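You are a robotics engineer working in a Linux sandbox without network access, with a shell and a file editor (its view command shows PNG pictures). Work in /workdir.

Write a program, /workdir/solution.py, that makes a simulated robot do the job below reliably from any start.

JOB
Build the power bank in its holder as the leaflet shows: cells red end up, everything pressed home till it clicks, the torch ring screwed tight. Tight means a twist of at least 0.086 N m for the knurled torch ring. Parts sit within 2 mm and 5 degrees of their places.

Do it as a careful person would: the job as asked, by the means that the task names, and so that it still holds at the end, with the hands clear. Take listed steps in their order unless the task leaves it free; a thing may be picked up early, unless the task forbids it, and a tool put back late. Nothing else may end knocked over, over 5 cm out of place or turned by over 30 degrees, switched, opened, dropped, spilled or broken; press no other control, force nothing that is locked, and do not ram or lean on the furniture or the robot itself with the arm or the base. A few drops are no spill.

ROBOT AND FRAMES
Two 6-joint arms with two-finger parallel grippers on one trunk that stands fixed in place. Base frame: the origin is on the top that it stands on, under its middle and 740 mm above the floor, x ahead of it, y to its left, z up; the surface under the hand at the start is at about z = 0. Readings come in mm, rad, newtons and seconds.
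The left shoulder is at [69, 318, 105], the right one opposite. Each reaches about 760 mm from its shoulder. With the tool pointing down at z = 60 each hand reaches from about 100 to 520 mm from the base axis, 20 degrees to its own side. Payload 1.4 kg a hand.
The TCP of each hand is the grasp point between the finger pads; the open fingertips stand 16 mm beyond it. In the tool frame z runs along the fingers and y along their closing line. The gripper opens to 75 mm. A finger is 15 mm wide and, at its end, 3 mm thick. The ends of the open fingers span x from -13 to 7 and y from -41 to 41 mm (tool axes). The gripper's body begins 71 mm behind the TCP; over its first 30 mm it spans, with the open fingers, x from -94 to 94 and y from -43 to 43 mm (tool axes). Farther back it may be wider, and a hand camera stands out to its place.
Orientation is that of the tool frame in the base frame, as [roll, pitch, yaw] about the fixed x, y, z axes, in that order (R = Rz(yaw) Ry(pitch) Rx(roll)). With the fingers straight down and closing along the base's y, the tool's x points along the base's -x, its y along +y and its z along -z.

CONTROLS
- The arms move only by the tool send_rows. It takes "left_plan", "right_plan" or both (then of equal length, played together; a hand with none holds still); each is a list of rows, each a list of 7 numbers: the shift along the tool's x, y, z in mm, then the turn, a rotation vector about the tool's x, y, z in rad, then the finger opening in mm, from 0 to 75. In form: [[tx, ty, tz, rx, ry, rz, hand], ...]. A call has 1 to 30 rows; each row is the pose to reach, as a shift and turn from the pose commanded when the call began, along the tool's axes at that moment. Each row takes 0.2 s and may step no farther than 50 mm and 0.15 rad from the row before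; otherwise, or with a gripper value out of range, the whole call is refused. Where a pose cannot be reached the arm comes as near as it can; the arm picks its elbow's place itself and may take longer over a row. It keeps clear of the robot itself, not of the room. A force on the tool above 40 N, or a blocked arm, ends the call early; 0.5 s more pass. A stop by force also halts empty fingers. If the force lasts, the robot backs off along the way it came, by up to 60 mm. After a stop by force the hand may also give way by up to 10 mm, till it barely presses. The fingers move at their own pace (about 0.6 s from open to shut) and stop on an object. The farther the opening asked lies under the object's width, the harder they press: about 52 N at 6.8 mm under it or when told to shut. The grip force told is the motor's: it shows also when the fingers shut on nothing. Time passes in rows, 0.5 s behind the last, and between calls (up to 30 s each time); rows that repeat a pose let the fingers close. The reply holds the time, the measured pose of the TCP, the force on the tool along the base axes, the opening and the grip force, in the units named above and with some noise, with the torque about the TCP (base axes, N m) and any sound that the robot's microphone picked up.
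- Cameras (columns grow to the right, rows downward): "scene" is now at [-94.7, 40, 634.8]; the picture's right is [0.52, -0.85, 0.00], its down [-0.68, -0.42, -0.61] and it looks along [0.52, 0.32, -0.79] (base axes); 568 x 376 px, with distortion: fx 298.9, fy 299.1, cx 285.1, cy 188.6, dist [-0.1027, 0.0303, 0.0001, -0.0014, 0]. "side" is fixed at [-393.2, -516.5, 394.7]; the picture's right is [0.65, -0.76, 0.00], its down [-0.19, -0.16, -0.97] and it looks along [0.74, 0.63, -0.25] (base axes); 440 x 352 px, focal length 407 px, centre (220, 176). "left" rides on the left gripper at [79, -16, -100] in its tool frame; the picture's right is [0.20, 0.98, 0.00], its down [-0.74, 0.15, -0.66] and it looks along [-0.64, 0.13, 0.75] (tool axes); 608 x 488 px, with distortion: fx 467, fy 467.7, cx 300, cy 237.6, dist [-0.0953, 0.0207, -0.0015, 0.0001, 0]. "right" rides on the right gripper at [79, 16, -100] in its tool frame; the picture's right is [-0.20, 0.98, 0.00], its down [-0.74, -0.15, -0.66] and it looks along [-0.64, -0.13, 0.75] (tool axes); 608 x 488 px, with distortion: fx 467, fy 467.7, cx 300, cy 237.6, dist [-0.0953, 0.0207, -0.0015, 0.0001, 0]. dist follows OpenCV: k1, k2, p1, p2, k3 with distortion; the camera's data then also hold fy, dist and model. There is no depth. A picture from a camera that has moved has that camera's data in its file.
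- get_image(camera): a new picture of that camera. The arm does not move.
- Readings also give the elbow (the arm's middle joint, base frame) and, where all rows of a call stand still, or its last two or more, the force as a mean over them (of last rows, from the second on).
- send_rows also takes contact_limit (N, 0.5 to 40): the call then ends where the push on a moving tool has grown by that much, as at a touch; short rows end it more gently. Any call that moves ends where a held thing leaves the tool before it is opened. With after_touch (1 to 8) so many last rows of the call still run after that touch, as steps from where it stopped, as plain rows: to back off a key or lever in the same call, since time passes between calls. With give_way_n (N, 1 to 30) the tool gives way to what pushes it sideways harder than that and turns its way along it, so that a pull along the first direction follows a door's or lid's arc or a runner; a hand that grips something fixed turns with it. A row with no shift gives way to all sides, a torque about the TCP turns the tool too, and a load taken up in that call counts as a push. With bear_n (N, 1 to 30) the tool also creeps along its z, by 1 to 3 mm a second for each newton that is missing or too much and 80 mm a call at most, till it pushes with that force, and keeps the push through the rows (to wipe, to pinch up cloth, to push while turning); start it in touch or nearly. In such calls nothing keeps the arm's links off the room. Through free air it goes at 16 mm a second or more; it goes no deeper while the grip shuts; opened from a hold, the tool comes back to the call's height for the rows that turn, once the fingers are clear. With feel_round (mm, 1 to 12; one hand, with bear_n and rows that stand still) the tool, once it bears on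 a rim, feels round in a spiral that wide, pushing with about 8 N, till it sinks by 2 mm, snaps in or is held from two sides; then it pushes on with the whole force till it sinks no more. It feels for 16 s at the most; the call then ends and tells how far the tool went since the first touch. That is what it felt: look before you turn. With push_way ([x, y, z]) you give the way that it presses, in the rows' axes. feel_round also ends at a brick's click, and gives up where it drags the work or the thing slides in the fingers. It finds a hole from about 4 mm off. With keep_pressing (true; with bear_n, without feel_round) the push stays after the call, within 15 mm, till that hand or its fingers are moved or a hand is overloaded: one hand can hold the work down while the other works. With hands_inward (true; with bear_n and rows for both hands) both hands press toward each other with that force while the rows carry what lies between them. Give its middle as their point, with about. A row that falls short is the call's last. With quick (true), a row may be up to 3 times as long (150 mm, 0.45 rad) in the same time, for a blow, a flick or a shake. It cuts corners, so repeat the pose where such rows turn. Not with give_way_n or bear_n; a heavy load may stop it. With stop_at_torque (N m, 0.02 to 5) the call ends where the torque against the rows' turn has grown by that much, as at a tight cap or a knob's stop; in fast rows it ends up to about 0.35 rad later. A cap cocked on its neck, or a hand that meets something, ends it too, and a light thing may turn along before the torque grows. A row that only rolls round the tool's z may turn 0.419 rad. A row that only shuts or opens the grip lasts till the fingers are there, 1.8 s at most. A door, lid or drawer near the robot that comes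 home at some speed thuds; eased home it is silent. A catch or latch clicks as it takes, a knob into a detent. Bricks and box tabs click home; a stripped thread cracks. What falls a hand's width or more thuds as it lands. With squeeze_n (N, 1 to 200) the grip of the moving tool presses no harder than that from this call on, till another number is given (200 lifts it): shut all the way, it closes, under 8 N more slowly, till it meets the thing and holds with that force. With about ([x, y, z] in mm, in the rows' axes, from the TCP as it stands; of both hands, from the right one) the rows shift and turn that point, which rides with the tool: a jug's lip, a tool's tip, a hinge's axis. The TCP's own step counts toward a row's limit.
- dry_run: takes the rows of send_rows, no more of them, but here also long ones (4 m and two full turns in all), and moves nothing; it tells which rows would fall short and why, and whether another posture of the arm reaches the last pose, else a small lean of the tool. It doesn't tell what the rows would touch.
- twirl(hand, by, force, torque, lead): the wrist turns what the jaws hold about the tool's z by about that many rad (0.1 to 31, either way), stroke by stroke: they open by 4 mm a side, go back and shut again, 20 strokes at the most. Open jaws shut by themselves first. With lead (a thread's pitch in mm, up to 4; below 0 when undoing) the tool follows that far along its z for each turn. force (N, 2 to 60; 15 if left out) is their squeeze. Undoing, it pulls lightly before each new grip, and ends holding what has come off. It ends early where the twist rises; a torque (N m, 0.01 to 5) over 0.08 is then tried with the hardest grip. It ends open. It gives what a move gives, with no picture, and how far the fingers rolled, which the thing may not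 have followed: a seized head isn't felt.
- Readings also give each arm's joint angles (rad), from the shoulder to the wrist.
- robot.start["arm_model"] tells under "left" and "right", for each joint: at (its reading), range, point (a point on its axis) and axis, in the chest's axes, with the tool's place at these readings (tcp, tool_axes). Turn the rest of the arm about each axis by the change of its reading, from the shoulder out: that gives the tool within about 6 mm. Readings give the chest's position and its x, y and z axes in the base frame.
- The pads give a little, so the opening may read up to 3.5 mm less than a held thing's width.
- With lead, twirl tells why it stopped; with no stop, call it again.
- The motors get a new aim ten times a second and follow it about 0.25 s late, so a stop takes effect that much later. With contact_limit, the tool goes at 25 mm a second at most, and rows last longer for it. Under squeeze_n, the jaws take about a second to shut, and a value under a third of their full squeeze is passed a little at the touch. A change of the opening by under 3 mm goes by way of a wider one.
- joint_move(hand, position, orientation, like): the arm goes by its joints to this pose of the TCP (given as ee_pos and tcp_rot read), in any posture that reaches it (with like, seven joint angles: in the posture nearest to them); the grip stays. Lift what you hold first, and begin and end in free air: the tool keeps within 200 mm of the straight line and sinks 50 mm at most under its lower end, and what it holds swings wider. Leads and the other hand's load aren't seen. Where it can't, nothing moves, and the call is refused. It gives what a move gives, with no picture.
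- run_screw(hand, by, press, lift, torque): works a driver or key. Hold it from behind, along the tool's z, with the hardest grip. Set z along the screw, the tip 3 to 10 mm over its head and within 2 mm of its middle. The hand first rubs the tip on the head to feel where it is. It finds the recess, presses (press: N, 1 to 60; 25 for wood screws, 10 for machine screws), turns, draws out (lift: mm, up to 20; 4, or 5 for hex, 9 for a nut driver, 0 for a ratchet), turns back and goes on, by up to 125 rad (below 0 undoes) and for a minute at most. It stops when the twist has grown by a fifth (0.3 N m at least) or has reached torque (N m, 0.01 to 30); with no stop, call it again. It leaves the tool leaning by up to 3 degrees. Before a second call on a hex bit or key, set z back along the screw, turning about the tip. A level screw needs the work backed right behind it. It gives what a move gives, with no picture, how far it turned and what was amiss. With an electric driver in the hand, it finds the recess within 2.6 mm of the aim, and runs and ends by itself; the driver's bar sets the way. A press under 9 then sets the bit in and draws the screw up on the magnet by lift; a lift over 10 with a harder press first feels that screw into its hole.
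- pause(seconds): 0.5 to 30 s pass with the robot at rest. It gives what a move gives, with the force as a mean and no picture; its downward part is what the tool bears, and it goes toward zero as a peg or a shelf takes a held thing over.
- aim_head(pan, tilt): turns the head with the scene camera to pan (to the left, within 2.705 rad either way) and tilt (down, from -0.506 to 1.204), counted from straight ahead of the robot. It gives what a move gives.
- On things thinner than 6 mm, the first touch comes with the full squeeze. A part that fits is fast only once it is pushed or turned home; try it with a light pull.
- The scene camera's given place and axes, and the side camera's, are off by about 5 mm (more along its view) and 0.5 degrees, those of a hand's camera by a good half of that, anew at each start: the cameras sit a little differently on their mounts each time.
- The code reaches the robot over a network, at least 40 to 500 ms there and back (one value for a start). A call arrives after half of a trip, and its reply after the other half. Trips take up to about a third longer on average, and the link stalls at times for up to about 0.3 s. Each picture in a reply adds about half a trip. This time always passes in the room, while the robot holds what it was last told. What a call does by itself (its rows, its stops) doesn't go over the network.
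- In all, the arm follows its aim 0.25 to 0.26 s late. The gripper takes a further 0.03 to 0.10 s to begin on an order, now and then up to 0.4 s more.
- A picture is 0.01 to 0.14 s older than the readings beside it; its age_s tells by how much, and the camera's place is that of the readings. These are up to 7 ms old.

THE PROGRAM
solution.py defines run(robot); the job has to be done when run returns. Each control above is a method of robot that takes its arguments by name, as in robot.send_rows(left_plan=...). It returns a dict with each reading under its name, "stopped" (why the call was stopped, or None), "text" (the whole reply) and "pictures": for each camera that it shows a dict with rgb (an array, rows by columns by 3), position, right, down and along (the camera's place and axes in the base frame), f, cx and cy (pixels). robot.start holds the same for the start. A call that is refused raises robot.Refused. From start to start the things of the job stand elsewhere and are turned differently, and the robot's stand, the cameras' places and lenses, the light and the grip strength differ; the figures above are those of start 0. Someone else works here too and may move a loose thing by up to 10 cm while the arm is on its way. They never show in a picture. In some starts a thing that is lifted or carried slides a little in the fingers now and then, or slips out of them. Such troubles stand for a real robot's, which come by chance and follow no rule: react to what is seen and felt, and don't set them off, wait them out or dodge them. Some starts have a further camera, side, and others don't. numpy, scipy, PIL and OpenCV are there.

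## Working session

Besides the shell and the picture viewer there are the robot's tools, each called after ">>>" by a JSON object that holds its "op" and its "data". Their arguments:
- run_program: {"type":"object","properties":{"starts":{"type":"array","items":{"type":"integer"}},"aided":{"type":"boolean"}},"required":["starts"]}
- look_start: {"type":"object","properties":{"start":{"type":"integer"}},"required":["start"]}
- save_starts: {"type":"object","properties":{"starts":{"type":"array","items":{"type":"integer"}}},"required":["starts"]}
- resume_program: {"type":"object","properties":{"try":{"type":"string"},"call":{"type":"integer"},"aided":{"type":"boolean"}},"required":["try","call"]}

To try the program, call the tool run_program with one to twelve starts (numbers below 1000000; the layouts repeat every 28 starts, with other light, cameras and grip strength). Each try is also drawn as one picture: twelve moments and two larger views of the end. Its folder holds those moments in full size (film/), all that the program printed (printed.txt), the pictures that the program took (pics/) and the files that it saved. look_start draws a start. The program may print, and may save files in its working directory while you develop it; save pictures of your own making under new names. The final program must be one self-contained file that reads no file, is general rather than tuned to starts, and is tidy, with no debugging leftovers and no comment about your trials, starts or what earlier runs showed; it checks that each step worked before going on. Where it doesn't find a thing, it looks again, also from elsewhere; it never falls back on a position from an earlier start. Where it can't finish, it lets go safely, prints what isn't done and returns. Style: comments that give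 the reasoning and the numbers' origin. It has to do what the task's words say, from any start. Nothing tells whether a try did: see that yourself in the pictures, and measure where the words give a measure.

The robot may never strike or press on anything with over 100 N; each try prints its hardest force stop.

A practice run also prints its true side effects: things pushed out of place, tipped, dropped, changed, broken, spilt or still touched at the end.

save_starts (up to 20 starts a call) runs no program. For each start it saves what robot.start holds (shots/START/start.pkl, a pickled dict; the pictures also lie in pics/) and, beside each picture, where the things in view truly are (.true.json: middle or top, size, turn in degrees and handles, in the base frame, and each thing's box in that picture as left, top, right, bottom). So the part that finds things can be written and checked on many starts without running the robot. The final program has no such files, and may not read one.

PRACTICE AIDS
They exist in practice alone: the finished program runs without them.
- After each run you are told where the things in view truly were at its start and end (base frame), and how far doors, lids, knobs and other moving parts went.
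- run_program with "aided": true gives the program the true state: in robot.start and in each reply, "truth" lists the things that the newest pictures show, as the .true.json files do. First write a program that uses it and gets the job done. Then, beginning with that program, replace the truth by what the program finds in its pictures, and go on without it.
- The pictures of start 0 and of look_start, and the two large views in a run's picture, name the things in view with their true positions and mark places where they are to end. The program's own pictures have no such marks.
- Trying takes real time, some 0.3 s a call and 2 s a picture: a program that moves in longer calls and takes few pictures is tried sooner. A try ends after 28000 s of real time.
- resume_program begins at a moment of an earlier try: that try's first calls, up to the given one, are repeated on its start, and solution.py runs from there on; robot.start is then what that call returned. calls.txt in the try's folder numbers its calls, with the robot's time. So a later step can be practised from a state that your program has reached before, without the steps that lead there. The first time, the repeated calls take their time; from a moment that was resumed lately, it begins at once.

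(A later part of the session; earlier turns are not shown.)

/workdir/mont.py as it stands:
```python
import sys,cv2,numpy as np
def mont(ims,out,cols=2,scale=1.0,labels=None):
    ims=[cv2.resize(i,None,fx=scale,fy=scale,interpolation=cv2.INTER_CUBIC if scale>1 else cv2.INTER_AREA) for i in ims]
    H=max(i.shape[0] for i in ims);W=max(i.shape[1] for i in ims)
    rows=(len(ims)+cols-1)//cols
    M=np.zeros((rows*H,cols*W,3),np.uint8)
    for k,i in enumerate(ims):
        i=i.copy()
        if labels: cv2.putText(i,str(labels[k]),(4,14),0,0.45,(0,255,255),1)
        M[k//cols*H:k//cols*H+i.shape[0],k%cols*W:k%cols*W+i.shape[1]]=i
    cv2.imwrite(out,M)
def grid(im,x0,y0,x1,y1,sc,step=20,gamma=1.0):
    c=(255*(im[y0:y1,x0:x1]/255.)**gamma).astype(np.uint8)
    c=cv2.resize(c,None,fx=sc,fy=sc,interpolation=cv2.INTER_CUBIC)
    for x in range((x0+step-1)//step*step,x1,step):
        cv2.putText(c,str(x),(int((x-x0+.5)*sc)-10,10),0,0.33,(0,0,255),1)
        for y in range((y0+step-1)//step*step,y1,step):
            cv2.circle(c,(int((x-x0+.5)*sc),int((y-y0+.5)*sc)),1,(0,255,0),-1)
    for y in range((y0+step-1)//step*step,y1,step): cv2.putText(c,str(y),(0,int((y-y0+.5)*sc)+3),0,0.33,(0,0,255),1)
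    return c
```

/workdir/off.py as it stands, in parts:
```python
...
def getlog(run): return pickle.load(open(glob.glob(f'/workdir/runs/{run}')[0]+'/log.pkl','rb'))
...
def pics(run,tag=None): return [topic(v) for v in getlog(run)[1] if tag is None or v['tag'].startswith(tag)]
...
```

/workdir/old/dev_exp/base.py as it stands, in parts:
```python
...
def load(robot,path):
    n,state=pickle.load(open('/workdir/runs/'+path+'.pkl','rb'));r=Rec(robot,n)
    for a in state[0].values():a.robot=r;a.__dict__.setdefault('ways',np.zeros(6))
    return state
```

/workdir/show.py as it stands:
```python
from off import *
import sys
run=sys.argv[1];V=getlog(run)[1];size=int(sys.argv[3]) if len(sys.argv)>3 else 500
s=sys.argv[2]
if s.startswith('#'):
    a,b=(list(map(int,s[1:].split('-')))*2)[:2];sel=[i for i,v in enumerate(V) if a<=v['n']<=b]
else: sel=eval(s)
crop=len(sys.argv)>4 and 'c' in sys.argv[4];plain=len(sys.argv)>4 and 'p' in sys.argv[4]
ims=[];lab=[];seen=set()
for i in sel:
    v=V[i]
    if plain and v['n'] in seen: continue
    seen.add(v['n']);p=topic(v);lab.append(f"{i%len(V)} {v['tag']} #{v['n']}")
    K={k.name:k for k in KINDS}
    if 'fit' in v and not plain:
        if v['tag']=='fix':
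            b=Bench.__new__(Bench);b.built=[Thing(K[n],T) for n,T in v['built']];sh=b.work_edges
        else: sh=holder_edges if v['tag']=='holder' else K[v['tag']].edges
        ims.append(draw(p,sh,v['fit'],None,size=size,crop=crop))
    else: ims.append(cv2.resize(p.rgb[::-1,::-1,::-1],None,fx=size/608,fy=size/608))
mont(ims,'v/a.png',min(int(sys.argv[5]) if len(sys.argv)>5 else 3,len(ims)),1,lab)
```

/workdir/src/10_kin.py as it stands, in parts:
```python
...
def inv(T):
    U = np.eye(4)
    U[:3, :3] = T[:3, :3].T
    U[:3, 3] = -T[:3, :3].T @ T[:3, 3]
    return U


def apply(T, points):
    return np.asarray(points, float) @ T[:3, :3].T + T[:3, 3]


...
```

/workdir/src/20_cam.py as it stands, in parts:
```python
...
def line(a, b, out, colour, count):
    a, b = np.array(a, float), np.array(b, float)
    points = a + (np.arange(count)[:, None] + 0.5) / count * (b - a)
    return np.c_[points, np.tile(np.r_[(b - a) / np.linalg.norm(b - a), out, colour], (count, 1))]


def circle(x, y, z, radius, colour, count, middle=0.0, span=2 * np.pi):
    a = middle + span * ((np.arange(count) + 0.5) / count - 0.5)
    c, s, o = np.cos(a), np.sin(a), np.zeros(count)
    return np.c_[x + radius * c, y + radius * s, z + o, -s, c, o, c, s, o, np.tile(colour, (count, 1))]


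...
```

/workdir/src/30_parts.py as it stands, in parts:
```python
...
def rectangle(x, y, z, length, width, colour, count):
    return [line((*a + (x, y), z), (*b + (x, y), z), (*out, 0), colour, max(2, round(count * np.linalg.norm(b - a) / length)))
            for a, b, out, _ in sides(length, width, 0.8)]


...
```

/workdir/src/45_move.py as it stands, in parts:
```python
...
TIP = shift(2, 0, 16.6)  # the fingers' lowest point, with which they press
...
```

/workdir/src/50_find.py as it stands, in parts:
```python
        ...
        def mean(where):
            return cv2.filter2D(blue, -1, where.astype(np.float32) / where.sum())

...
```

>>> {"op": "run_program", "data": {"starts": [0,3,27], "aided": true}}

```text
start 0: the program ran to its end; ended at 169 s after 176 calls; force stops 0; side effects: none; picture: runs/024_start0/film.png
truly, at the start (base frame, mm): blue contact plate middle [378.0, 539.0, 13.0], turned -83.0 degrees; red contact plate middle [451.0, 546.0, 13.0], turned -87.0 degrees; torch reflector middle [549.0, 168.0, 5.0], turned 77.0 degrees; grey cell spacer middle [184.0, 348.0, 5.0], turned -113.0 degrees; lithium cell middle [266.0, 230.0, 33.0], turned 7.0 degrees; lithium cell middle [261.0, 136.0, 37.0], turned -43.0 degrees; lithium cell middle [261.0, 96.0, 37.0], turned 4.0 degrees; lithium cell middle [261.0, 56.0, 37.0], turned 51.0 degrees; lithium cell middle [160.0, -40.0, 33.0], turned -10.0 degrees; lithium cell middle [404.0, 355.0, 33.0], turned 62.0 degrees; lithium cell middle [362.0, 174.0, 37.0], turned 68.0 degrees; lithium cell middle [373.0, 136.0, 37.0], turned 115.0 degrees; lithium cell middle [385.0, 97.0, 37.0], turned 162.0 degrees; lithium cell middle [396.0, 59.0, 37.0], turned -151.0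 degrees; orange cell spacer middle [156.0, 134.0, 8.0], turned 58.0 degrees; power bank board middle [198.0, 473.0, 7.0], turned 143.0 degrees
truly, at the end (base frame, mm): blue contact plate middle [378.0, 539.0, 13.0], turned -83.0 degrees; red contact plate middle [451.0, 546.0, 13.0], turned -87.0 degrees; torch reflector middle [549.0, 168.0, 5.0], turned 77.0 degrees; grey cell spacer middle [184.0, 348.0, 5.0], turned -113.0 degrees; lithium cell middle [266.0, 230.0, 33.0], turned 7.0 degrees; lithium cell middle [261.0, 136.0, 37.0], turned -43.0 degrees; lithium cell middle [261.0, 96.0, 37.0], turned 4.0 degrees; lithium cell middle [261.0, 56.0, 37.0], turned 51.0 degrees; lithium cell middle [160.0, -40.0, 33.0], turned -10.0 degrees; lithium cell middle [404.0, 355.0, 33.0], turned 62.0 degrees; lithium cell middle [362.0, 174.0, 37.0], turned 68.0 degrees; lithium cell middle [373.0, 136.0, 37.0], turned 115.0 degrees; lithium cell middle [385.0, 97.0, 37.0], turned 162.0 degrees; lithium cell middle [396.0, 59.0, 37.0], turned -151.0 degrees; orange cell spacer middle [156.0, 134.0, 8.0], turned 58.0 degrees; power bank board middle [198.0, 473.0, 7.0], turned 143.0 degrees

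start 3: the program ran to its end; ended at 147 s after 177 calls; force stops 0; side effects: none; picture: runs/024_start3/film.png
truly, at the start (base frame, mm): blue contact plate middle [361.0, 530.0, 13.0], turned -88.0 degrees; red contact plate middle [435.0, 530.0, 13.0], turned -92.0 degrees; torch reflector middle [509.0, 237.0, 5.0], turned -67.0 degrees; grey cell spacer middle [201.0, 658.0, 5.0], turned 93.0 degrees; lithium cell middle [245.0, 256.0, 37.0], turned -106.0 degrees; lithium cell middle [234.0, 217.0, 37.0], turned -59.0 degrees; lithium cell middle [223.0, 179.0, 37.0], turned -12.0 degrees; lithium cell middle [212.0, 141.0, 37.0], turned 35.0 degrees; lithium cell middle [189.0, 0.0, 33.0], turned -125.0 degrees; lithium cell middle [227.0, 347.0, 33.0], turned 68.0 degrees; lithium cell middle [367.0, 142.0, 33.0], turned 90.0 degrees; lithium cell middle [314.0, 92.0, 37.0], turned 94.0 degrees; lithium cell middle [311.0, 52.0, 37.0], turned 141.0 degrees; lithium cell middle [308.0, 12.0, 37.0], turned -172.0 degrees; orange cell spacer middle [430.0, 196.0, 8.0], turned -75.0 degrees; power bank board middle [169.0, 434.0, 7.0], turned -98.0 degrees
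truly, at the end (base frame, mm): blue contact plate middle [361.0, 530.0, 13.0], turned -88.0 degrees; red contact plate middle [435.0, 530.0, 13.0], turned -92.0 degrees; torch reflector middle [509.0, 237.0, 5.0], turned -67.0 degrees; grey cell spacer middle [201.0, 658.0, 5.0], turned 93.0 degrees; lithium cell middle [245.0, 256.0, 37.0], turned -106.0 degrees; lithium cell middle [234.0, 217.0, 37.0], turned -59.0 degrees; lithium cell middle [223.0, 179.0, 37.0], turned -12.0 degrees; lithium cell middle [212.0, 141.0, 37.0], turned 35.0 degrees; lithium cell middle [189.0, 0.0, 33.0], turned -125.0 degrees; lithium cell middle [227.0, 347.0, 33.0], turned 68.0 degrees; lithium cell middle [367.0, 142.0, 33.0], turned 90.0 degrees; lithium cell middle [314.0, 92.0, 37.0], turned 94.0 degrees; lithium cell middle [311.0, 52.0, 37.0], turned 141.0 degrees; lithium cell middle [308.0, 12.0, 37.0], turned -172.0 degrees; orange cell spacer middle [430.0, 196.0, 8.0], turned -75.0 degrees; power bank board middle [169.0, 434.0, 7.0], turned -98.0 degrees

start 27: the program ran to its end; ended at 184 s after 192 calls; force stops 0; side effects: none; picture: runs/024_start27/film.png
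truly, at the start (base frame, mm): blue contact plate middle [384.0, 51.0, 13.0], turned -87.0 degrees; red contact plate middle [458.0, 53.0, 13.0], turned -91.0 degrees; torch reflector middle [119.0, -386.0, 5.0], turned 69.0 degrees; grey cell spacer middle [169.0, -123.0, 5.0], turned 35.0 degrees; lithium cell middle [244.0, -222.0, 37.0], turned -91.0 degrees; lithium cell middle [243.0, -262.0, 37.0], turned -44.0 degrees; lithium cell middle [243.0, -302.0, 37.0], turned 3.0 degrees; lithium cell middle [242.0, -342.0, 37.0], turned 50.0 degrees; lithium cell middle [168.0, -468.0, 33.0], turned 31.0 degrees; lithium cell middle [339.0, -210.0, 33.0], turned -23.0 degrees; lithium cell middle [325.0, -297.0, 37.0], turned 56.0 degrees; lithium cell middle [329.0, -337.0, 37.0], turned 103.0 degrees; lithium cell middle [333.0, -377.0, 37.0], turned 150.0 degrees; lithium cell middle [336.0, -417.0, 37.0], turned -163.0 degrees; orange cell spacer middle [431.0, -383.0, 8.0], turned -96.0 degrees; power bank board middle [193.0, 91.0, 7.0], turned 162.0 degrees
truly, at the end (base frame, mm): blue contact plate middle [384.0, 51.0, 13.0], turned -87.0 degrees; red contact plate middle [458.0, 53.0, 13.0], turned -91.0 degrees; torch reflector middle [119.0, -386.0, 5.0], turned 69.0 degrees; grey cell spacer middle [169.0, -123.0, 5.0], turned 35.0 degrees; lithium cell middle [244.0, -222.0, 37.0], turned -91.0 degrees; lithium cell middle [243.0, -262.0, 37.0], turned -44.0 degrees; lithium cell middle [243.0, -302.0, 37.0], turned 3.0 degrees; lithium cell middle [242.0, -342.0, 37.0], turned 50.0 degrees; lithium cell middle [168.0, -468.0, 33.0], turned 31.0 degrees; lithium cell middle [339.0, -210.0, 33.0], turned -23.0 degrees; lithium cell middle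 [325.0, -297.0, 37.0], turned 56.0 degrees; lithium cell middle [329.0, -337.0, 37.0], turned 103.0 degrees; lithium cell middle [333.0, -377.0, 37.0], turned 150.0 degrees; lithium cell middle [336.0, -417.0, 37.0], turned -163.0 degrees; orange cell spacer middle [431.0, -383.0, 8.0], turned -96.0 degrees; power bank board middle [193.0, 91.0, 7.0], turned 162.0 degrees
```

```bash
cd /workdir && cat > t18.py <<'EOF'
import pickle,glob,numpy as np,cv2,sys
DEG=np.pi/180
from mont import mont
ims=[]
for f in sorted(glob.glob('runs/024*/D.pkl')):
    D=[d for d in pickle.load(open(f,'rb')) if isinstance(d[0],str)]
    A,R,T=[np.array([d[i] for d in D])/DEG for i in (1,2,3)]
    for j in range(6):
        im=np.full((260,260,3),255,np.uint8);c=A[:,j].mean()
        for Y,col in((R[:,j]-R[:,j].mean(),(255,0,0)),(T[:,j]-T[:,j].mean(),(0,0,255))):
            P=np.c_[130+(A[:,j]-c)*90,130-Y*90].astype(np.int32)
            cv2.polylines(im,[P],False,col,1,cv2.LINE_AA)
            for p in P: cv2.circle(im,tuple(map(int,p)),2,col,-1)
        cv2.rectangle(im,(0,0),(259,259),(0,0,0));ims.append(im)
mont(ims,'v/b.png',6)
EOF
python3 t18.py
```

```text
(no output)
```

View /workdir/v/b.png

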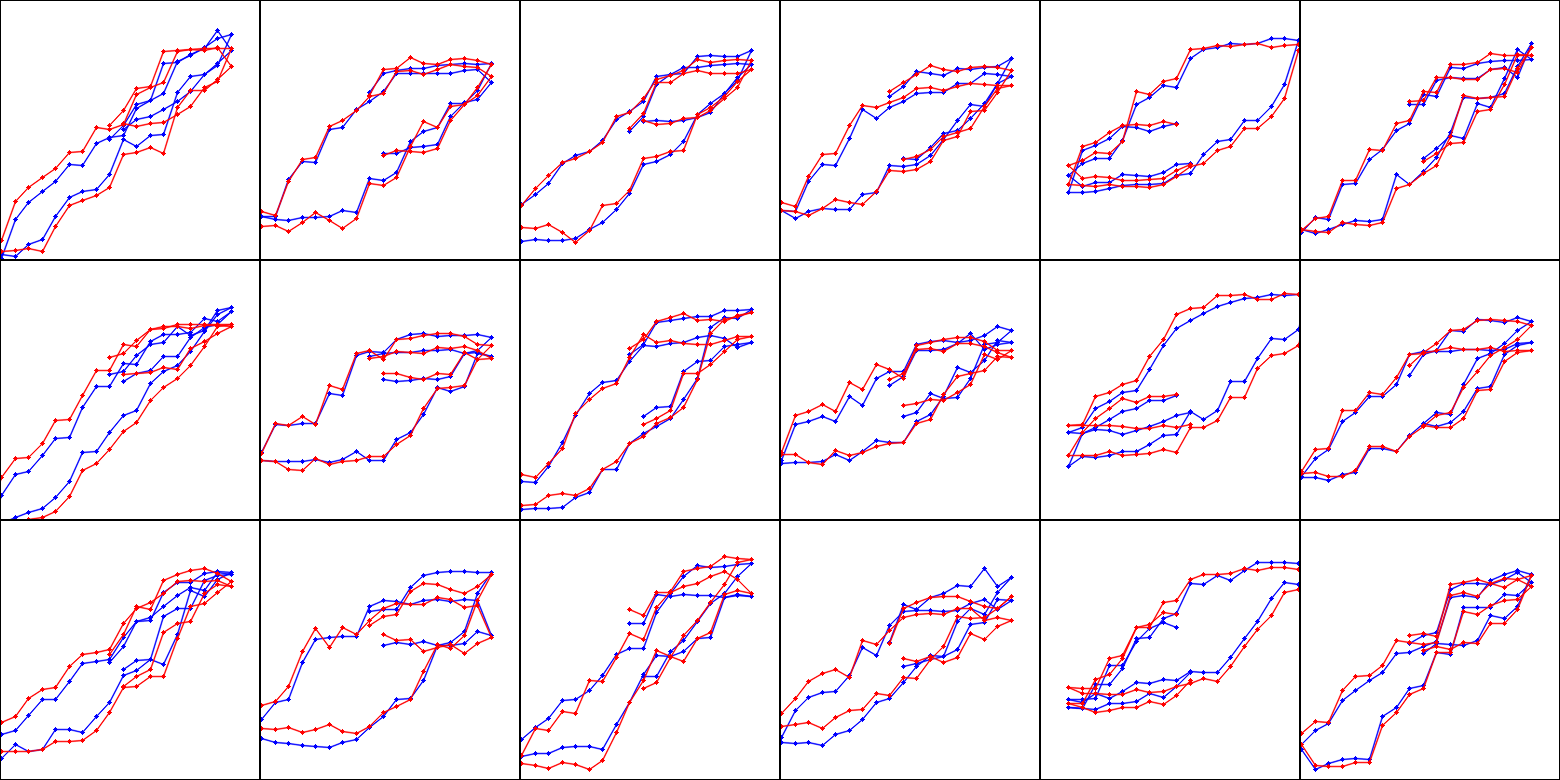

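View /workdir/v/a.png

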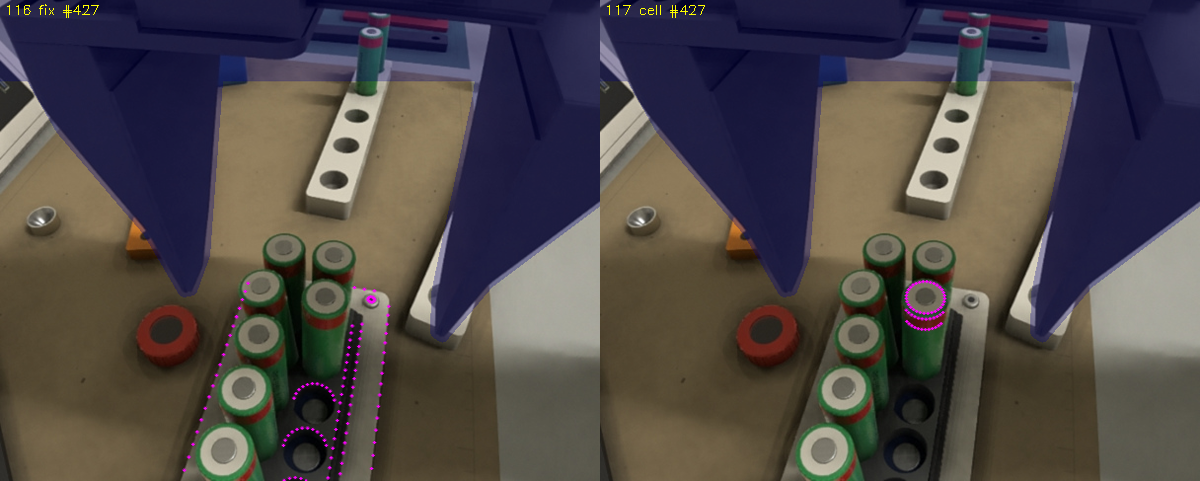

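```bash
cd /workdir && cat > t18.py <<'EOF'
import pickle,glob,numpy as np,cv2,sys
DEG=np.pi/180
from mont import mont
ims=[]
for f in sorted(glob.glob('runs/024*/D.pkl')):
    D=pickle.load(open(f,'rb'));st=np.array([isinstance(d[0],str) for d in D])
    A,R,T=[np.array([d[i] for d in D])/DEG for i in (1,2,3)];W=np.array([d[4] for d in D])
    for j in range(6):
        im=np.full((260,260,3),255,np.uint8);Y=(R-T)[:,j];Y-=Y.mean()
        P=np.c_[130+(A-R)[:,j]*110,130-Y*400].astype(np.int32)
        cv2.line(im,(130,0),(130,260),(200,200,200))
        for y in (-80,-40,0,40,80): cv2.line(im,(0,130+y),(260,130+y),(200,200,200))
        cv2.polylines(im,[P[st]],False,(255,180,180),1,cv2.LINE_AA)
        for p,s,w in zip(P,st,W[:,j]): cv2.circle(im,tuple(map(int,p)),2 if s else 3,(255,0,0) if s else (0,0,255) if w>0 else (0,160,0),-1)
        cv2.rectangle(im,(0,0),(259,259),(0,0,0));ims.append(im)
mont(ims,'v/b.png',6)
EOF
python3 t18.py; sed -n '/call 389/,/call 427/p' runs/023_start3/log.txt | sed -E 's/ +/ /g' | cut -c1-120
```

```text
=== cell t 576.0 call 389
 inspect True [337.19 93.84 4.75 -0.76 0.36 0. ] moved [-0.05 -0.25 1.66] things 13
 grip 1.2 left [ 0. 0. 58. 0. 0. 0.] 34.0 q [-29.18 14.6 9.66 -18.96 -2.15 101.98]
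 close 0.98 55 [-3.27 1.32 0.81 -0.46 0.33 0.01]
 lined 0 [-0.65 -0.42 -0.02]
 at [-0.75 0.09 1.75 -0.47 -0.12 -0.05]
 held 0.8 55 [ 4.43 -1.42 -0.03 -1.29 -1.32 0. ] 16.8
 held 0.94 64 [ 0.04 -0.21 -0.55 -0.2 0.26 0.01] 16.8
 fix 1.0 78 [ 0.69 -0.09 -1.8 -0.02 0.06 0.22] sd [0.22 0.06 0.47]
 lined 5 [-0.32 -0.07 0.32]
 held 0.94 65 [ 0.05 0.19 -0.2 0.16 0.07 0. ] 16.8
 fix 0.96 76 [-0.52 -0.11 0.17 -0.1 0.09 0.01] sd [0.21 0.06 0.45]
 lined 3 [0.11 0. 0.37]
 entered [-0.57 -0.23 -2.78 -0.75 0.21 -0.25] []
 lined 1 [ 0.33 0.02 -0.22]
 # 424 send_rows {'heard': 'snap'}
 pressed [-20.74 10.55 84.5 ] to [-20.49 9.06 79.16] ['snap']
 fix 0.93 100 [-2.05 -0.52 -0.42 -0.16 0.05 -0.21] sd [0.15 0.05 0.24]
 measure cell 0.97 [-0.19 0.26 0. -0. -0. 0. ] [([328.0, 309.0, 46.0], 149.0, 5)]
=== cell t 638.1 call 427
```

View /workdir/v/b.png

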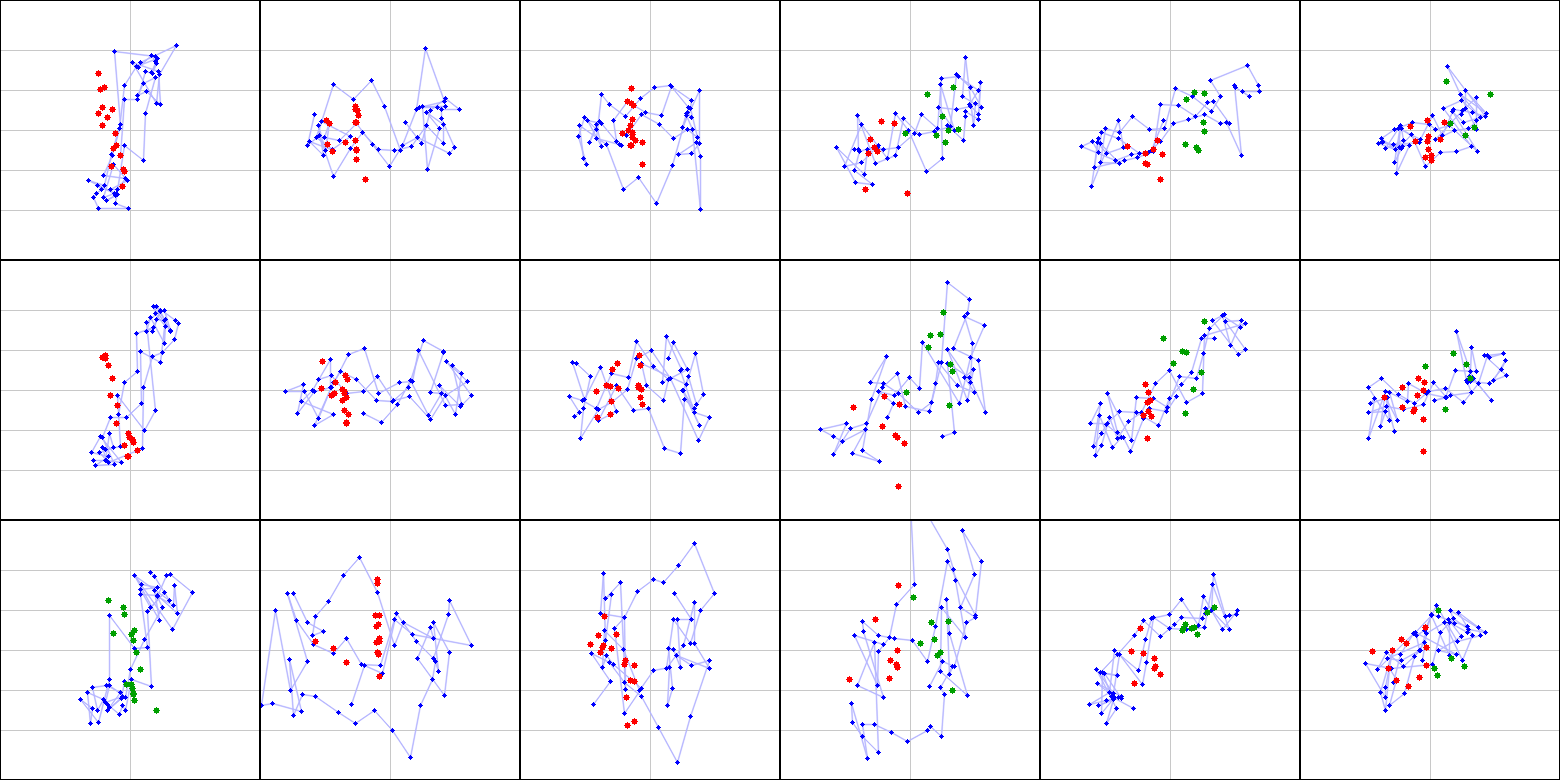

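```bash
cd /workdir && cat > t19.py <<'EOF'
import pickle,glob,numpy as np,cv2,sys
DEG=np.pi/180
np.set_printoptions(precision=2,suppress=True,linewidth=250)
from scipy.optimize import least_squares
for f in sorted(glob.glob('runs/024*/D.pkl'))[:2]:
    D=pickle.load(open(f,'rb'));st=np.array([isinstance(d[0],str) for d in D])
    L=[l[3]['follow'] for l in pickle.load(open(f[:-5]+'log.pkl','rb'))[0] if 'follow' in l[3]][-16:]
    A,R,T=[np.array([d[i] for d in D])/DEG for i in (1,2,3)];W=np.array([d[4] for d in D])
    T=T+(R-T)[st].mean(0)
    for l,i in zip(L,np.nonzero(~st)[0]):
        peak=(l[0]+l[3])/DEG
        print('want',D[i][0][3:]/DEG,'true',T[i]-T[i-1],'peak-true',(peak-T[i])[3:],'R1-A1',round((R-A)[i,0],2))
for f in sorted(glob.glob('runs/024*/D.pkl')):
    D=pickle.load(open(f,'rb'));A,R,T=[np.array([d[i] for d in D])/DEG for i in (1,2,3)]
    R2=R.copy();T[:,3]+=T[:,1]+T[:,2];R2[:,3]+=R[:,1]+R[:,2]
    for j in (0,3,4,5):
        s=least_squares(lambda p:np.r_[p[0]*np.tanh(((A-R)[:,j]-p[1])/p[2])+p[3]-(R2-T)[:,j],0.1*p[1],0.05*(p[2]-.3)],[.1,0,.3,0]);print(j,s.x,s.fun.std().round(3),end=' | ')
    print()
EOF
python3 t19.py
```

```text
want [ 0.01  0.36 -0.28] true [-0.04 -0.05 -0.04  0.25  0.52 -0.34] peak-true [ 0.59  0.72 -0.4 ] R1-A1 0.25
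want [ 0.36 -0.15 -0.06] true [ 0.02 -0.05 -0.04  0.45 -0.49  0.09] peak-true [ 0.55 -0.56 -0.52] R1-A1 0.17
want [ 0.26 -0.07  0.04] true [-0.02 -0.02 -0.01  0.21 -0.03  0.2 ] peak-true [ 0.68 -0.62  0.69] R1-A1 0.28
want [-0.38  0.2   0.03] true [-0.03  0.04 -0.1  -0.26  0.48  0.12] peak-true [-0.98  0.64  0.59] R1-A1 0.07
want [-0.14  0.23 -0.16] true [-0.05 -0.14  0.06 -0.24  0.45 -0.21] peak-true [-0.73  0.48 -0.45] R1-A1 0.13
want [-0.04 -0.29 -0.08] true [-0.02 -0.09  0.   -0.3  -0.39 -0.08] peak-true [-0.48 -0.68 -0.34] R1-A1 0.29
want [-0.24 -0.19  0.2 ] true [ 0.02 -0.05  0.03 -0.4  -0.33  0.31] peak-true [-0.5  -0.57  0.68] R1-A1 0.27
want [-0.18 -0.01  0.38] true [-0.04  0.06 -0.06 -0.28 -0.    0.34] peak-true [-0.62 -0.66  0.69] R1-A1 0.23
want [0.37 0.18 0.03] true [ 0.02 -0.01 -0.    0.42  0.35 -0.11] peak-true [0.71 0.56 0.81] R1-A1 0.14
want [-0.18 -0.27  0.38] true [ 0.01  0.02 -0.05 -0.47 -0.5   0.36] peak-true [-0.7  -0.53  0.72] R1-A1 0.05
want [ 0.01 -0.31  0.1 ] true [ 0.04 -0.11  0.08  0.36 -0.23  0.21] peak-true [ 0.48 -0.61  0.6 ] R1-A1 0.15
want [0.22 0.09 0.33] true [-0.   -0.01 -0.01  0.06  0.23  0.34] peak-true [0.77 0.7  0.68] R1-A1 0.25
want [-0.37  0.02 -0.03] true [-0.02 -0.01  0.02 -0.62  0.02 -0.5 ] peak-true [-0.56  0.64 -0.11] R1-A1 0.2
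want [-0.35  0.11  0.28] true [-0.02  0.01 -0.01 -0.45  0.07  0.32] peak-true [-0.58  0.7   0.86] R1-A1 0.06
want [ 0.07 -0.19  0.27] true [-0.05  0.1  -0.09  0.6  -0.18  0.4 ] peak-true [ 0.34 -0.75  0.62] R1-A1 0.16
want [0.01 0.01 0.2 ] true [ 0.04 -0.06  0.03 -0.01  0.2   0.14] peak-true [0.52 0.55 0.72] R1-A1 0.08
want [ 0.01  0.36 -0.28] true [-0.31 -0.01 -0.26  0.11  0.65 -0.19] peak-true [ 0.73  0.6  -0.72] R1-A1 0.05
want [ 0.36 -0.15 -0.06] true [-0.01 -0.08  0.06  0.25 -0.29 -0.22] peak-true [ 0.84 -0.54 -0.39] R1-A1 0.02
want [ 0.26 -0.07  0.04] true [-0.01  0.01 -0.16  0.27 -0.01  0.33] peak-true [ 0.75 -0.58  0.47] R1-A1 0.25
want [-0.38  0.2   0.03] true [ 0.03 -0.07  0.03 -0.85  0.41 -0.06] peak-true [-0.51  0.61  0.6 ] R1-A1 0.12
want [-0.14  0.23 -0.16] true [-0.02  0.03 -0.07  0.02  0.28 -0.49] peak-true [-0.68  0.58 -0.35] R1-A1 0.18
want [-0.04 -0.29 -0.08] true [ 0.   -0.09  0.03 -0.06 -0.33 -0.15] peak-true [-0.58 -0.73 -0.42] R1-A1 0.03
want [-0.24 -0.19  0.2 ] true [-0.04  0.05 -0.08 -0.17 -0.4   0.33] peak-true [-0.72 -0.35  0.63] R1-A1 0.23
want [-0.18 -0.01  0.38] true [ 0.01 -0.01 -0.01 -0.12 -0.01  0.48] peak-true [-0.69 -0.48  0.51] R1-A1 0.11
want [0.37 0.18 0.03] true [-0.03  0.02 -0.05  0.61  0.33  0.27] peak-true [0.66 0.6  0.29] R1-A1 0.0
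want [-0.18 -0.27  0.38] true [ 0.01 -0.05 -0.12 -0.1  -0.38  0.41] peak-true [-1.03 -0.58  0.47] R1-A1 0.19
want [ 0.01 -0.31  0.1 ] true [ 0.01 -0.01 -0.01  0.15 -0.22 -0.07] peak-true [ 0.78 -0.7   0.56] R1-A1 0.22
want [0.22 0.09 0.33] true [-0.04  0.06 -0.09  0.23  0.25  0.3 ] peak-true [0.68 0.47 0.51] R1-A1 -0.03
want [-0.37  0.02 -0.03] true [ 0.03 -0.06  0.06 -0.89 -0.02 -0.08] peak-true [-0.63  0.54 -0.62] R1-A1 0.16
want [-0.35  0.11  0.28] true [-0.01  0.03 -0.05 -0.36  0.12  0.21] peak-true [-0.62  0.55  0.67] R1-A1 0.01
want [ 0.07 -0.19  0.27] true [-0.02 -0.07  0.07  0.24 -0.24  0.2 ] peak-true [ 0.84 -0.68  0.65] R1-A1 -0.02
want [0.01 0.01 0.2 ] true [-0.01 -0.01  0.01  0.24  0.26  0.3 ] peak-true [0.49 0.5  0.48] R1-A1 -0.07
0 [0.1  0.01 0.   0.22] 0.088 | 3 [ 0.15  0.19  0.64 -0.01] 0.055 | 4 [0.07 0.09 0.33 0.01] 0.047 | 5 [ 0.03  0.11  0.   -0.11] 0.038 | 
0 [0.13 0.13 0.07 0.11] 0.081 | 3 [ 0.15 -0.05  0.54  0.02] 0.076 | 4 [0.15 0.11 0.47 0.06] 0.048 | 5 [0.04 0.12 0.24 0.  ] 0.041 | 
0 [0.09 0.04 0.   0.21] 0.082 | 3 [ 0.22  0.06  1.26 -0.01] 0.119 | 4 [ 0.11 -0.23  0.36 -0.17] 0.046 | 5 [ 0.05 -0.16  0.16 -0.25] 0.046 | 
```

```bash
cd /workdir && python3 - <<'EOF'
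from off import *
for r in ('023_start3','023_start27'):
    V=getlog(r)[1];print([(i,v['tag'][:3],v['n']) for i,v in enumerate(V) if v['n']>520 and (i==0 or v['tag']!='fix')][:75])
EOF
grep -h "power bank top\|cover" runs/019*/log.txt | cut -c1-200 | tail -5
```

```text
[(144, 'cel', 523), (145, 'ora', 527), (146, 'ora', 531), (147, 'ora', 537), (148, 'ora', 541), (150, 'ora', 548), (152, 'ora', 558), (154, 'ora', 563), (156, 'ora', 568), (158, 'ora', 574), (160, 'ora', 579), (162, 'ora', 584), (164, 'ora', 589), (166, 'ora', 596), (169, 'ora', 605), (170, 'red', 610), (171, 'red', 614), (172, 'red', 619), (173, 'red', 623), (175, 'red', 625), (177, 'red', 635), (179, 'red', 642), (181, 'red', 648), (183, 'red', 655), (185, 'red', 666), (187, 'red', 673), (189, 'red', 679), (191, 'red', 684), (194, 'red', 691), (195, 'boa', 695), (196, 'boa', 699), (197, 'boa', 704), (198, 'boa', 709), (200, 'boa', 712), (202, 'boa', 719), (204, 'boa', 726), (207, 'boa', 734), (208, 'sle', 738), (209, 'sle', 742), (210, 'sle', 747), (211, 'sle', 751), (213, 'sle', 758), (215, 'sle', 769), (217, 'sle', 776), (219, 'sle', 787), (221, 'sle', 794), (223, 'sle', 805), (225, 'sle', 812), (227, 'sle', 823), (229, 'sle', 830), (231, 'sle', 841), (233, 'sle', 848), (235, 'sle', 859), (237, 'sle', 863), (239, 'sle', 868), (241, 'sle', 875)]
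[(142, 'cel', 524), (143, 'ora', 528), (144, 'ora', 532), (145, 'ora', 537), (146, 'ora', 541), (148, 'ora', 548), (151, 'ora', 556), (152, 'red', 562), (153, 'red', 566), (154, 'red', 571), (155, 'red', 575), (157, 'red', 582), (159, 'red', 588), (161, 'red', 592), (163, 'red', 597), (165, 'red', 604), (167, 'red', 611), (169, 'red', 613), (172, 'red', 619), (173, 'boa', 626), (174, 'boa', 630), (175, 'boa', 635), (176, 'boa', 640), (178, 'boa', 646), (181, 'boa', 653), (182, 'sle', 657), (183, 'sle', 661), (184, 'sle', 666), (185, 'sle', 670), (187, 'sle', 674), (189, 'sle', 678), (191, 'sle', 683), (194, 'sle', 691), (195, 'cov', 695), (196, 'cov', 699), (197, 'cov', 704), (198, 'cov', 708), (200, 'cov', 713), (202, 'cov', 718), (204, 'cov', 721), (206, 'cov', 726), (208, 'cov', 730), (211, 'cov', 738)]
=== cover
see cover 0.15 [500.24 403.69   5.27  -0.5   -4.16  15.46]
see cover 0.16 [500.63 405.32   4.    -0.7   -4.39  17.56]
check cover 0.24 [-1.    4.83 93.   -0.06 -8.13  4.05] []
saved cover 192
```

```bash
cd /workdir && python3 show.py 023_start3 "[149,174,199,209,210,211]" 520 && cp v/a.png v/b.png && python3 show.py 023_start27 "[186,192,197,199,208,211]" 520
```

```text
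(no output)
```

View /workdir/v/b.png

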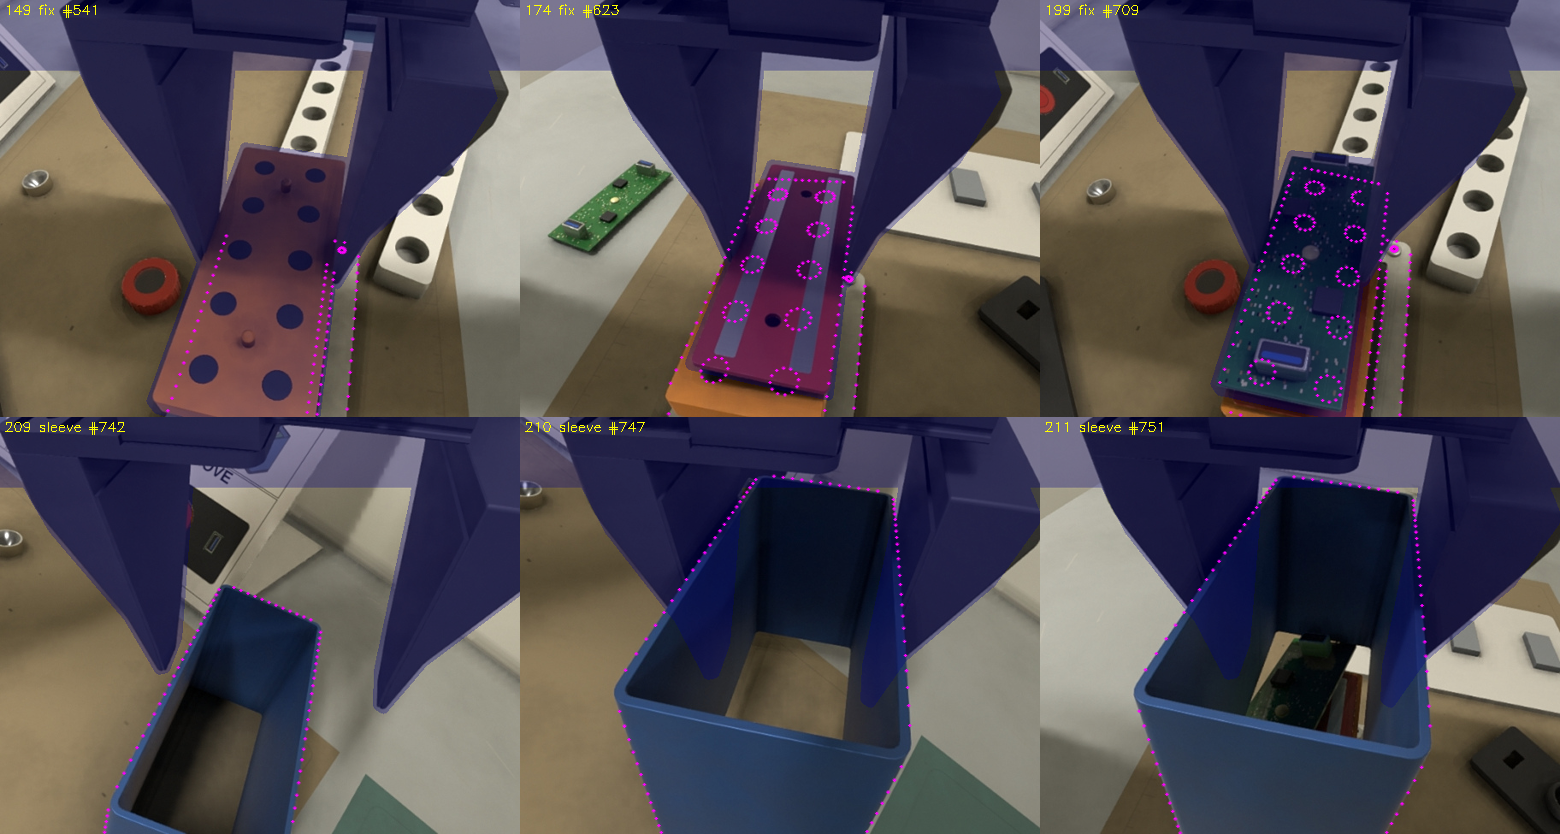

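View /workdir/v/a.png

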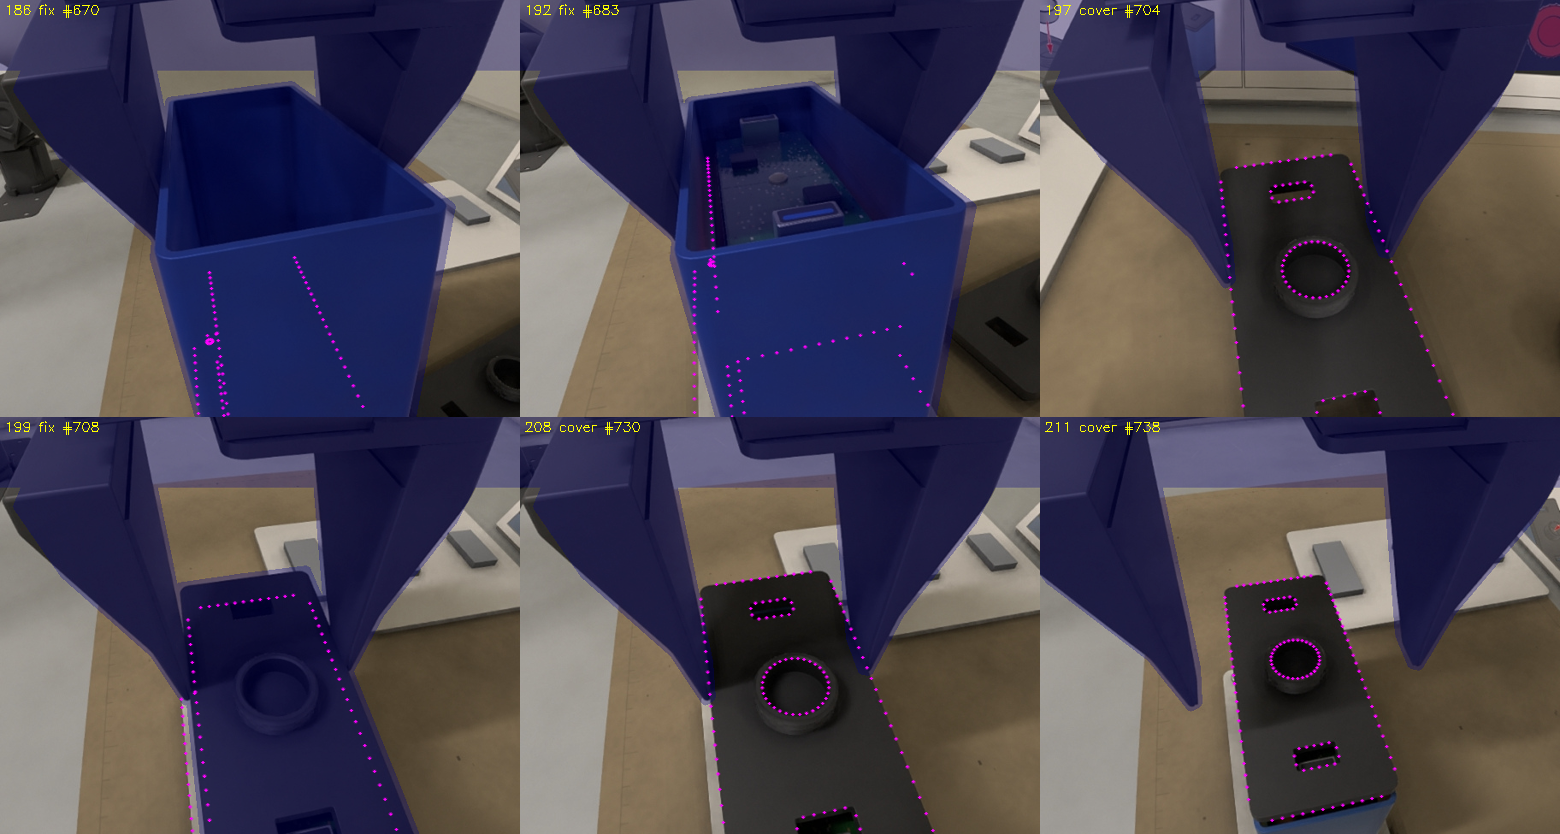

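```bash
cd /workdir && sed -n '/^=== cover/,/^=== refl/p' runs/023_start27/log.txt | sed -E 's/ +/ /g' | cut -c1-120 | head -22; python3 - <<'EOF'
from off import *
import json
S={}
for f in glob.glob('shots/*/pics/*.true.json')+glob.glob('pics/*.true.json')+glob.glob('shots/*/*.true.json'):
    d=json.load(open(f))
    for t in (d if isinstance(d,list) else d.get('things',[])):
        S.setdefault(t['name'],t)
for k,t in S.items(): print(k,{a:b for a,b in t.items() if a in('size','centre','middle','top')})
L,V=getlog('023_start27')
for i in (197,200,208): print(apply(inv(V[i]['mount']@V[i]['fit']),TIP[:3,3]))
L,V=getlog('019*')
last=None
for l in L:
    for t in l[3].get('truth',[]):
        if 'top' in t['name'] and (t['centre'],t['tilt'])!=last: last=(t['centre'],t['tilt']);print(l[0],last)
EOF
ls runs | tail -12
```

```text
=== cover t 1085.7 call 691
 inspect True [ 444.39 -108.65 -1.93 -0.31 0.28 16.23] moved [-4.45 0.06 4.14] things 5
 grip 5.4 right [15. 0. 4.5 0. 0. 0. ] 69.0 q [ 23.75 55.73 -43.14 -9.95 -0.77 -8.13]
 close 0.97 94 [-0.61 -1.21 0.28 0.05 -0.02 -0.15]
 lined 1 [ 0.69 0.25 -0.25]
 at [ 0.8 0.06 0.32 0.41 0.14 -0.25]
 held 0.88 80 [ 0.27 0.14 -0.57 0.39 -0.06 -0.37] 52.0
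 held 0.85 77 [ 0.07 -0.02 -0. 0.05 0.1 -0. ] 52.0
 fix 1.0 12 [-0.9 -0.77 0.03 -0.04 0.01 -0.29] sd [1.5 0.17 0.97]
 lined 4 [-0.36 -0.09 -0.09]
 held 0.85 77 [ 0.01 -0. -0.01 0.06 -0.04 0.01] 52.0
 fix 1.0 12 [-0.52 -2.06 0.28 -0.24 -0.06 -0.25] sd [1.5 0.17 0.97]
 lined 0 [-0.36 -0.1 -0.1 ]
 # 714 send_rows {'heard': 'snap'}
 entered [ 0.39 -0.69 -1.67 0.58 -0.13 -0.13] ['snap']
 MISSED
 held 0.85 77 [ 0. -0.01 0.01 -0.07 0.07 0.01] 52.0
 fix 1.0 12 [-0.27 -1.76 0.26 -0.21 -0.06 -0.17] sd [1.5 0.17 0.97]
 lined 2 [0.27 0.02 0.17]
 held 0.84 76 [ 0. -0.01 0. 0.05 0.02 -0.02] 52.0
 fix 1.0 12 [-0.68 -0.93 0.08 -0.08 -0. -0.23] sd [1.5 0.17 0.97]
 lined 0 [0.26 0.02 0.19]
blue contact plate {'centre': [361.0, 530.0, 13.0], 'size': [107.0, 44.0, 2.0]}
red contact plate {'centre': [435.0, 530.0, 13.0], 'size': [100.0, 38.0, 2.0]}
torch reflector {'centre': [509.0, 237.0, 5.0], 'size': [20.0, 20.0, 10.0]}
grey cell spacer {'centre': [201.0, 658.0, 5.0], 'size': [107.0, 44.0, 10.0]}
lithium cell {'centre': [245.0, 256.0, 37.0], 'size': [18.0, 18.0, 65.0]}
orange cell spacer {'centre': [430.0, 196.0, 8.0], 'size': [107.0, 44.0, 15.0]}
power bank board {'centre': [169.0, 434.0, 7.0], 'size': [98.0, 36.0, 14.0]}
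blue metal sleeve {'centre': [508.0, 114.0, 40.0], 'size': [116.0, 53.0, 80.0]}
[11.89 -0.03  4.74]
[11.81 -0.    4.77]
[11.77  0.01  4.81]
021_start33
021_start42
021_start44
021_start54
021_start55
022_start16
023_start0
023_start27
023_start3
024_start0
024_start27
024_start3
```

```bash
cd /workdir && ls -d runs/019* runs/020*; sed -n '/=== cover/,/saved cover/p' runs/019*/log.txt | sed -E 's/ +/ /g' | cut -c1-130 | tail -16; python3 - <<'EOF'
from off import *
P=pics('019*');print([(i,p.v['tag'],p.v['n']) for i,p in enumerate(P) if p.v['n']>150])
Q=pics('023_start27')[211]
sel=[p for p in P if p.v['tag'].startswith('check') and 'cover' in p.v['tag']][:1]+[Q]
ims=[(255*(p.rgb[::-1,::-1,::-1]/255.)**0.55).astype(np.uint8) for p in sel]
mont(ims,'v/a.png',2,1.3)
EOF
```

```text
runs/019_start0
runs/020_start1
runs/020_start16
runs/020_start24
holder 1.0 14 [ 0.49 -1.37 0.37 -0.23 -0.01 0.16] sd [0.73 0.1 0.42 0.1 0.13 0.11]
held 0.38 [ 5.49 0.17 -6.59 -0.22 -3.32 0.44] 0.0
low [ 0.35 -0.52 89.31 0.78 0.27 -0.2 ] lag [-0.23 0.1 -0.39 0.25 -0.11 0.26] F [2.8, 0.7, 1.2] [0.04, 0.06, 0.03] 0.0
eased [ 0.27 2.69 84.64 1.8 0.3 -0.15] lag [-0.09 0.07 -0.6 0.02 -0.04 0.02] F [1.0, -0.1, -0.2] [-0.03, 0.02, 0.01] 0.0
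eased [ 0.3 8.34 75.41 3.68 0.35 -0.17] lag [-0.12 -0.41 -1.25 0.24 -0.19 0.12] F [-1.3, -0.2, -3.0] [0.04, -0.04, 0.03] 0.0
holder 0.87 26 [ 1.54 0.06 0.33 -0.06 -0.12 0.24] sd [0.35 0.09 0.39 0.11 0.1 0.09]
check cover 0.24 [-1. 4.83 93. -0.06 -8.13 4.05] []
holder 0.28 9 [ 0.43 3.5 1.61 0.42 -0.1 -0.07] sd [0.12 0.26 0.36 0.12 0.11 0.11]
holder 0.46 13 [ 1.24 0.08 -0.11 0.02 -0.14 0.04] sd [0.31 0.22 0.46 0.13 0.13 0.14]
holder 0.93 28 [ 0.93 0.19 0. 0.01 -0.01 0.15] sd [0.15 0.22 0.41 0.12 0.13 0.11]
holder 0.0 0 [ 0.65 -1.59 0.63 -0.25 -0.03 0.16] sd [0.35 0.26 0.42 0.11 0.1 0.11]
holder 0.44 14 [ 1.09 -2.4 0.64 -0.37 -0.01 0.38] sd [0.78 0.1 0.46 0.11 0.12 0.11]
holder 0.0 0 [0. 0. 0. 0. 0. 0.] sd [0.91 0.92 0.68 0.22 0.17 0.15]
holder 0.51 22 [-1.68 -2.07 0.4 -0.28 -0.06 -0.4 ] sd [0.1 0.28 0.28 0.16 0.13 0.1 ]
skip (-90, 20, -25, 200) 138.19466923370013
saved cover 192
[(19, 'cover', 152), (20, 'heldcover', 158), (21, 'holder', 161), (22, 'heldcover', 161), (23, 'holder', 166), (24, 'heldcover', 166), (25, 'holder', 173), (26, 'heldcover', 173), (27, 'holder', 178), (28, 'checkcover', 178), (29, 'holder', 180), (30, 'acover', 180), (31, 'holder', 182), (32, 'acover', 182), (33, 'holder', 184), (34, 'acover', 184), (35, 'holder', 186), (36, 'acover', 186), (37, 'holder', 188), (38, 'acover', 188), (39, 'holder', 190), (40, 'acover', 190), (41, 'holder', 192), (42, 'acover', 192), (43, 'reflector', 194), (44, 'reflector', 196), (45, 'heldreflector', 207), (46, 'cover', 210), (47, 'heldreflector', 210), (48, 'cover', 217), (49, 'heldreflector', 217), (50, 'cover', 224), (51, 'heldreflector', 224), (52, 'cover', 232), (53, 'heldreflector', 232), (54, 'rel', 234), (55, 'rel', 236), (56, 'holder', 244), (57, 'checkreflector', 244), (58, 'holder', 246), (59, 'arefl', 246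), (60, 'holder', 248), (61, 'arefl', 248), (62, 'holder', 250), (63, 'arefl', 250), (64, 'holder', 252), (65, 'arefl', 252), (66, 'ring', 254), (67, 'ring', 256), (68, 'heldring', 262), (69, 'cover', 265), (70, 'heldring', 265), (71, 'cover', 272), (72, 'heldring', 272), (73, 'cover', 275), (74, 'heldring', 275), (75, 'pre', 278), (76, 'cover', 281), (77, 'heldring', 281), (78, 'cover', 284), (79, 'heldring', 284)]
```

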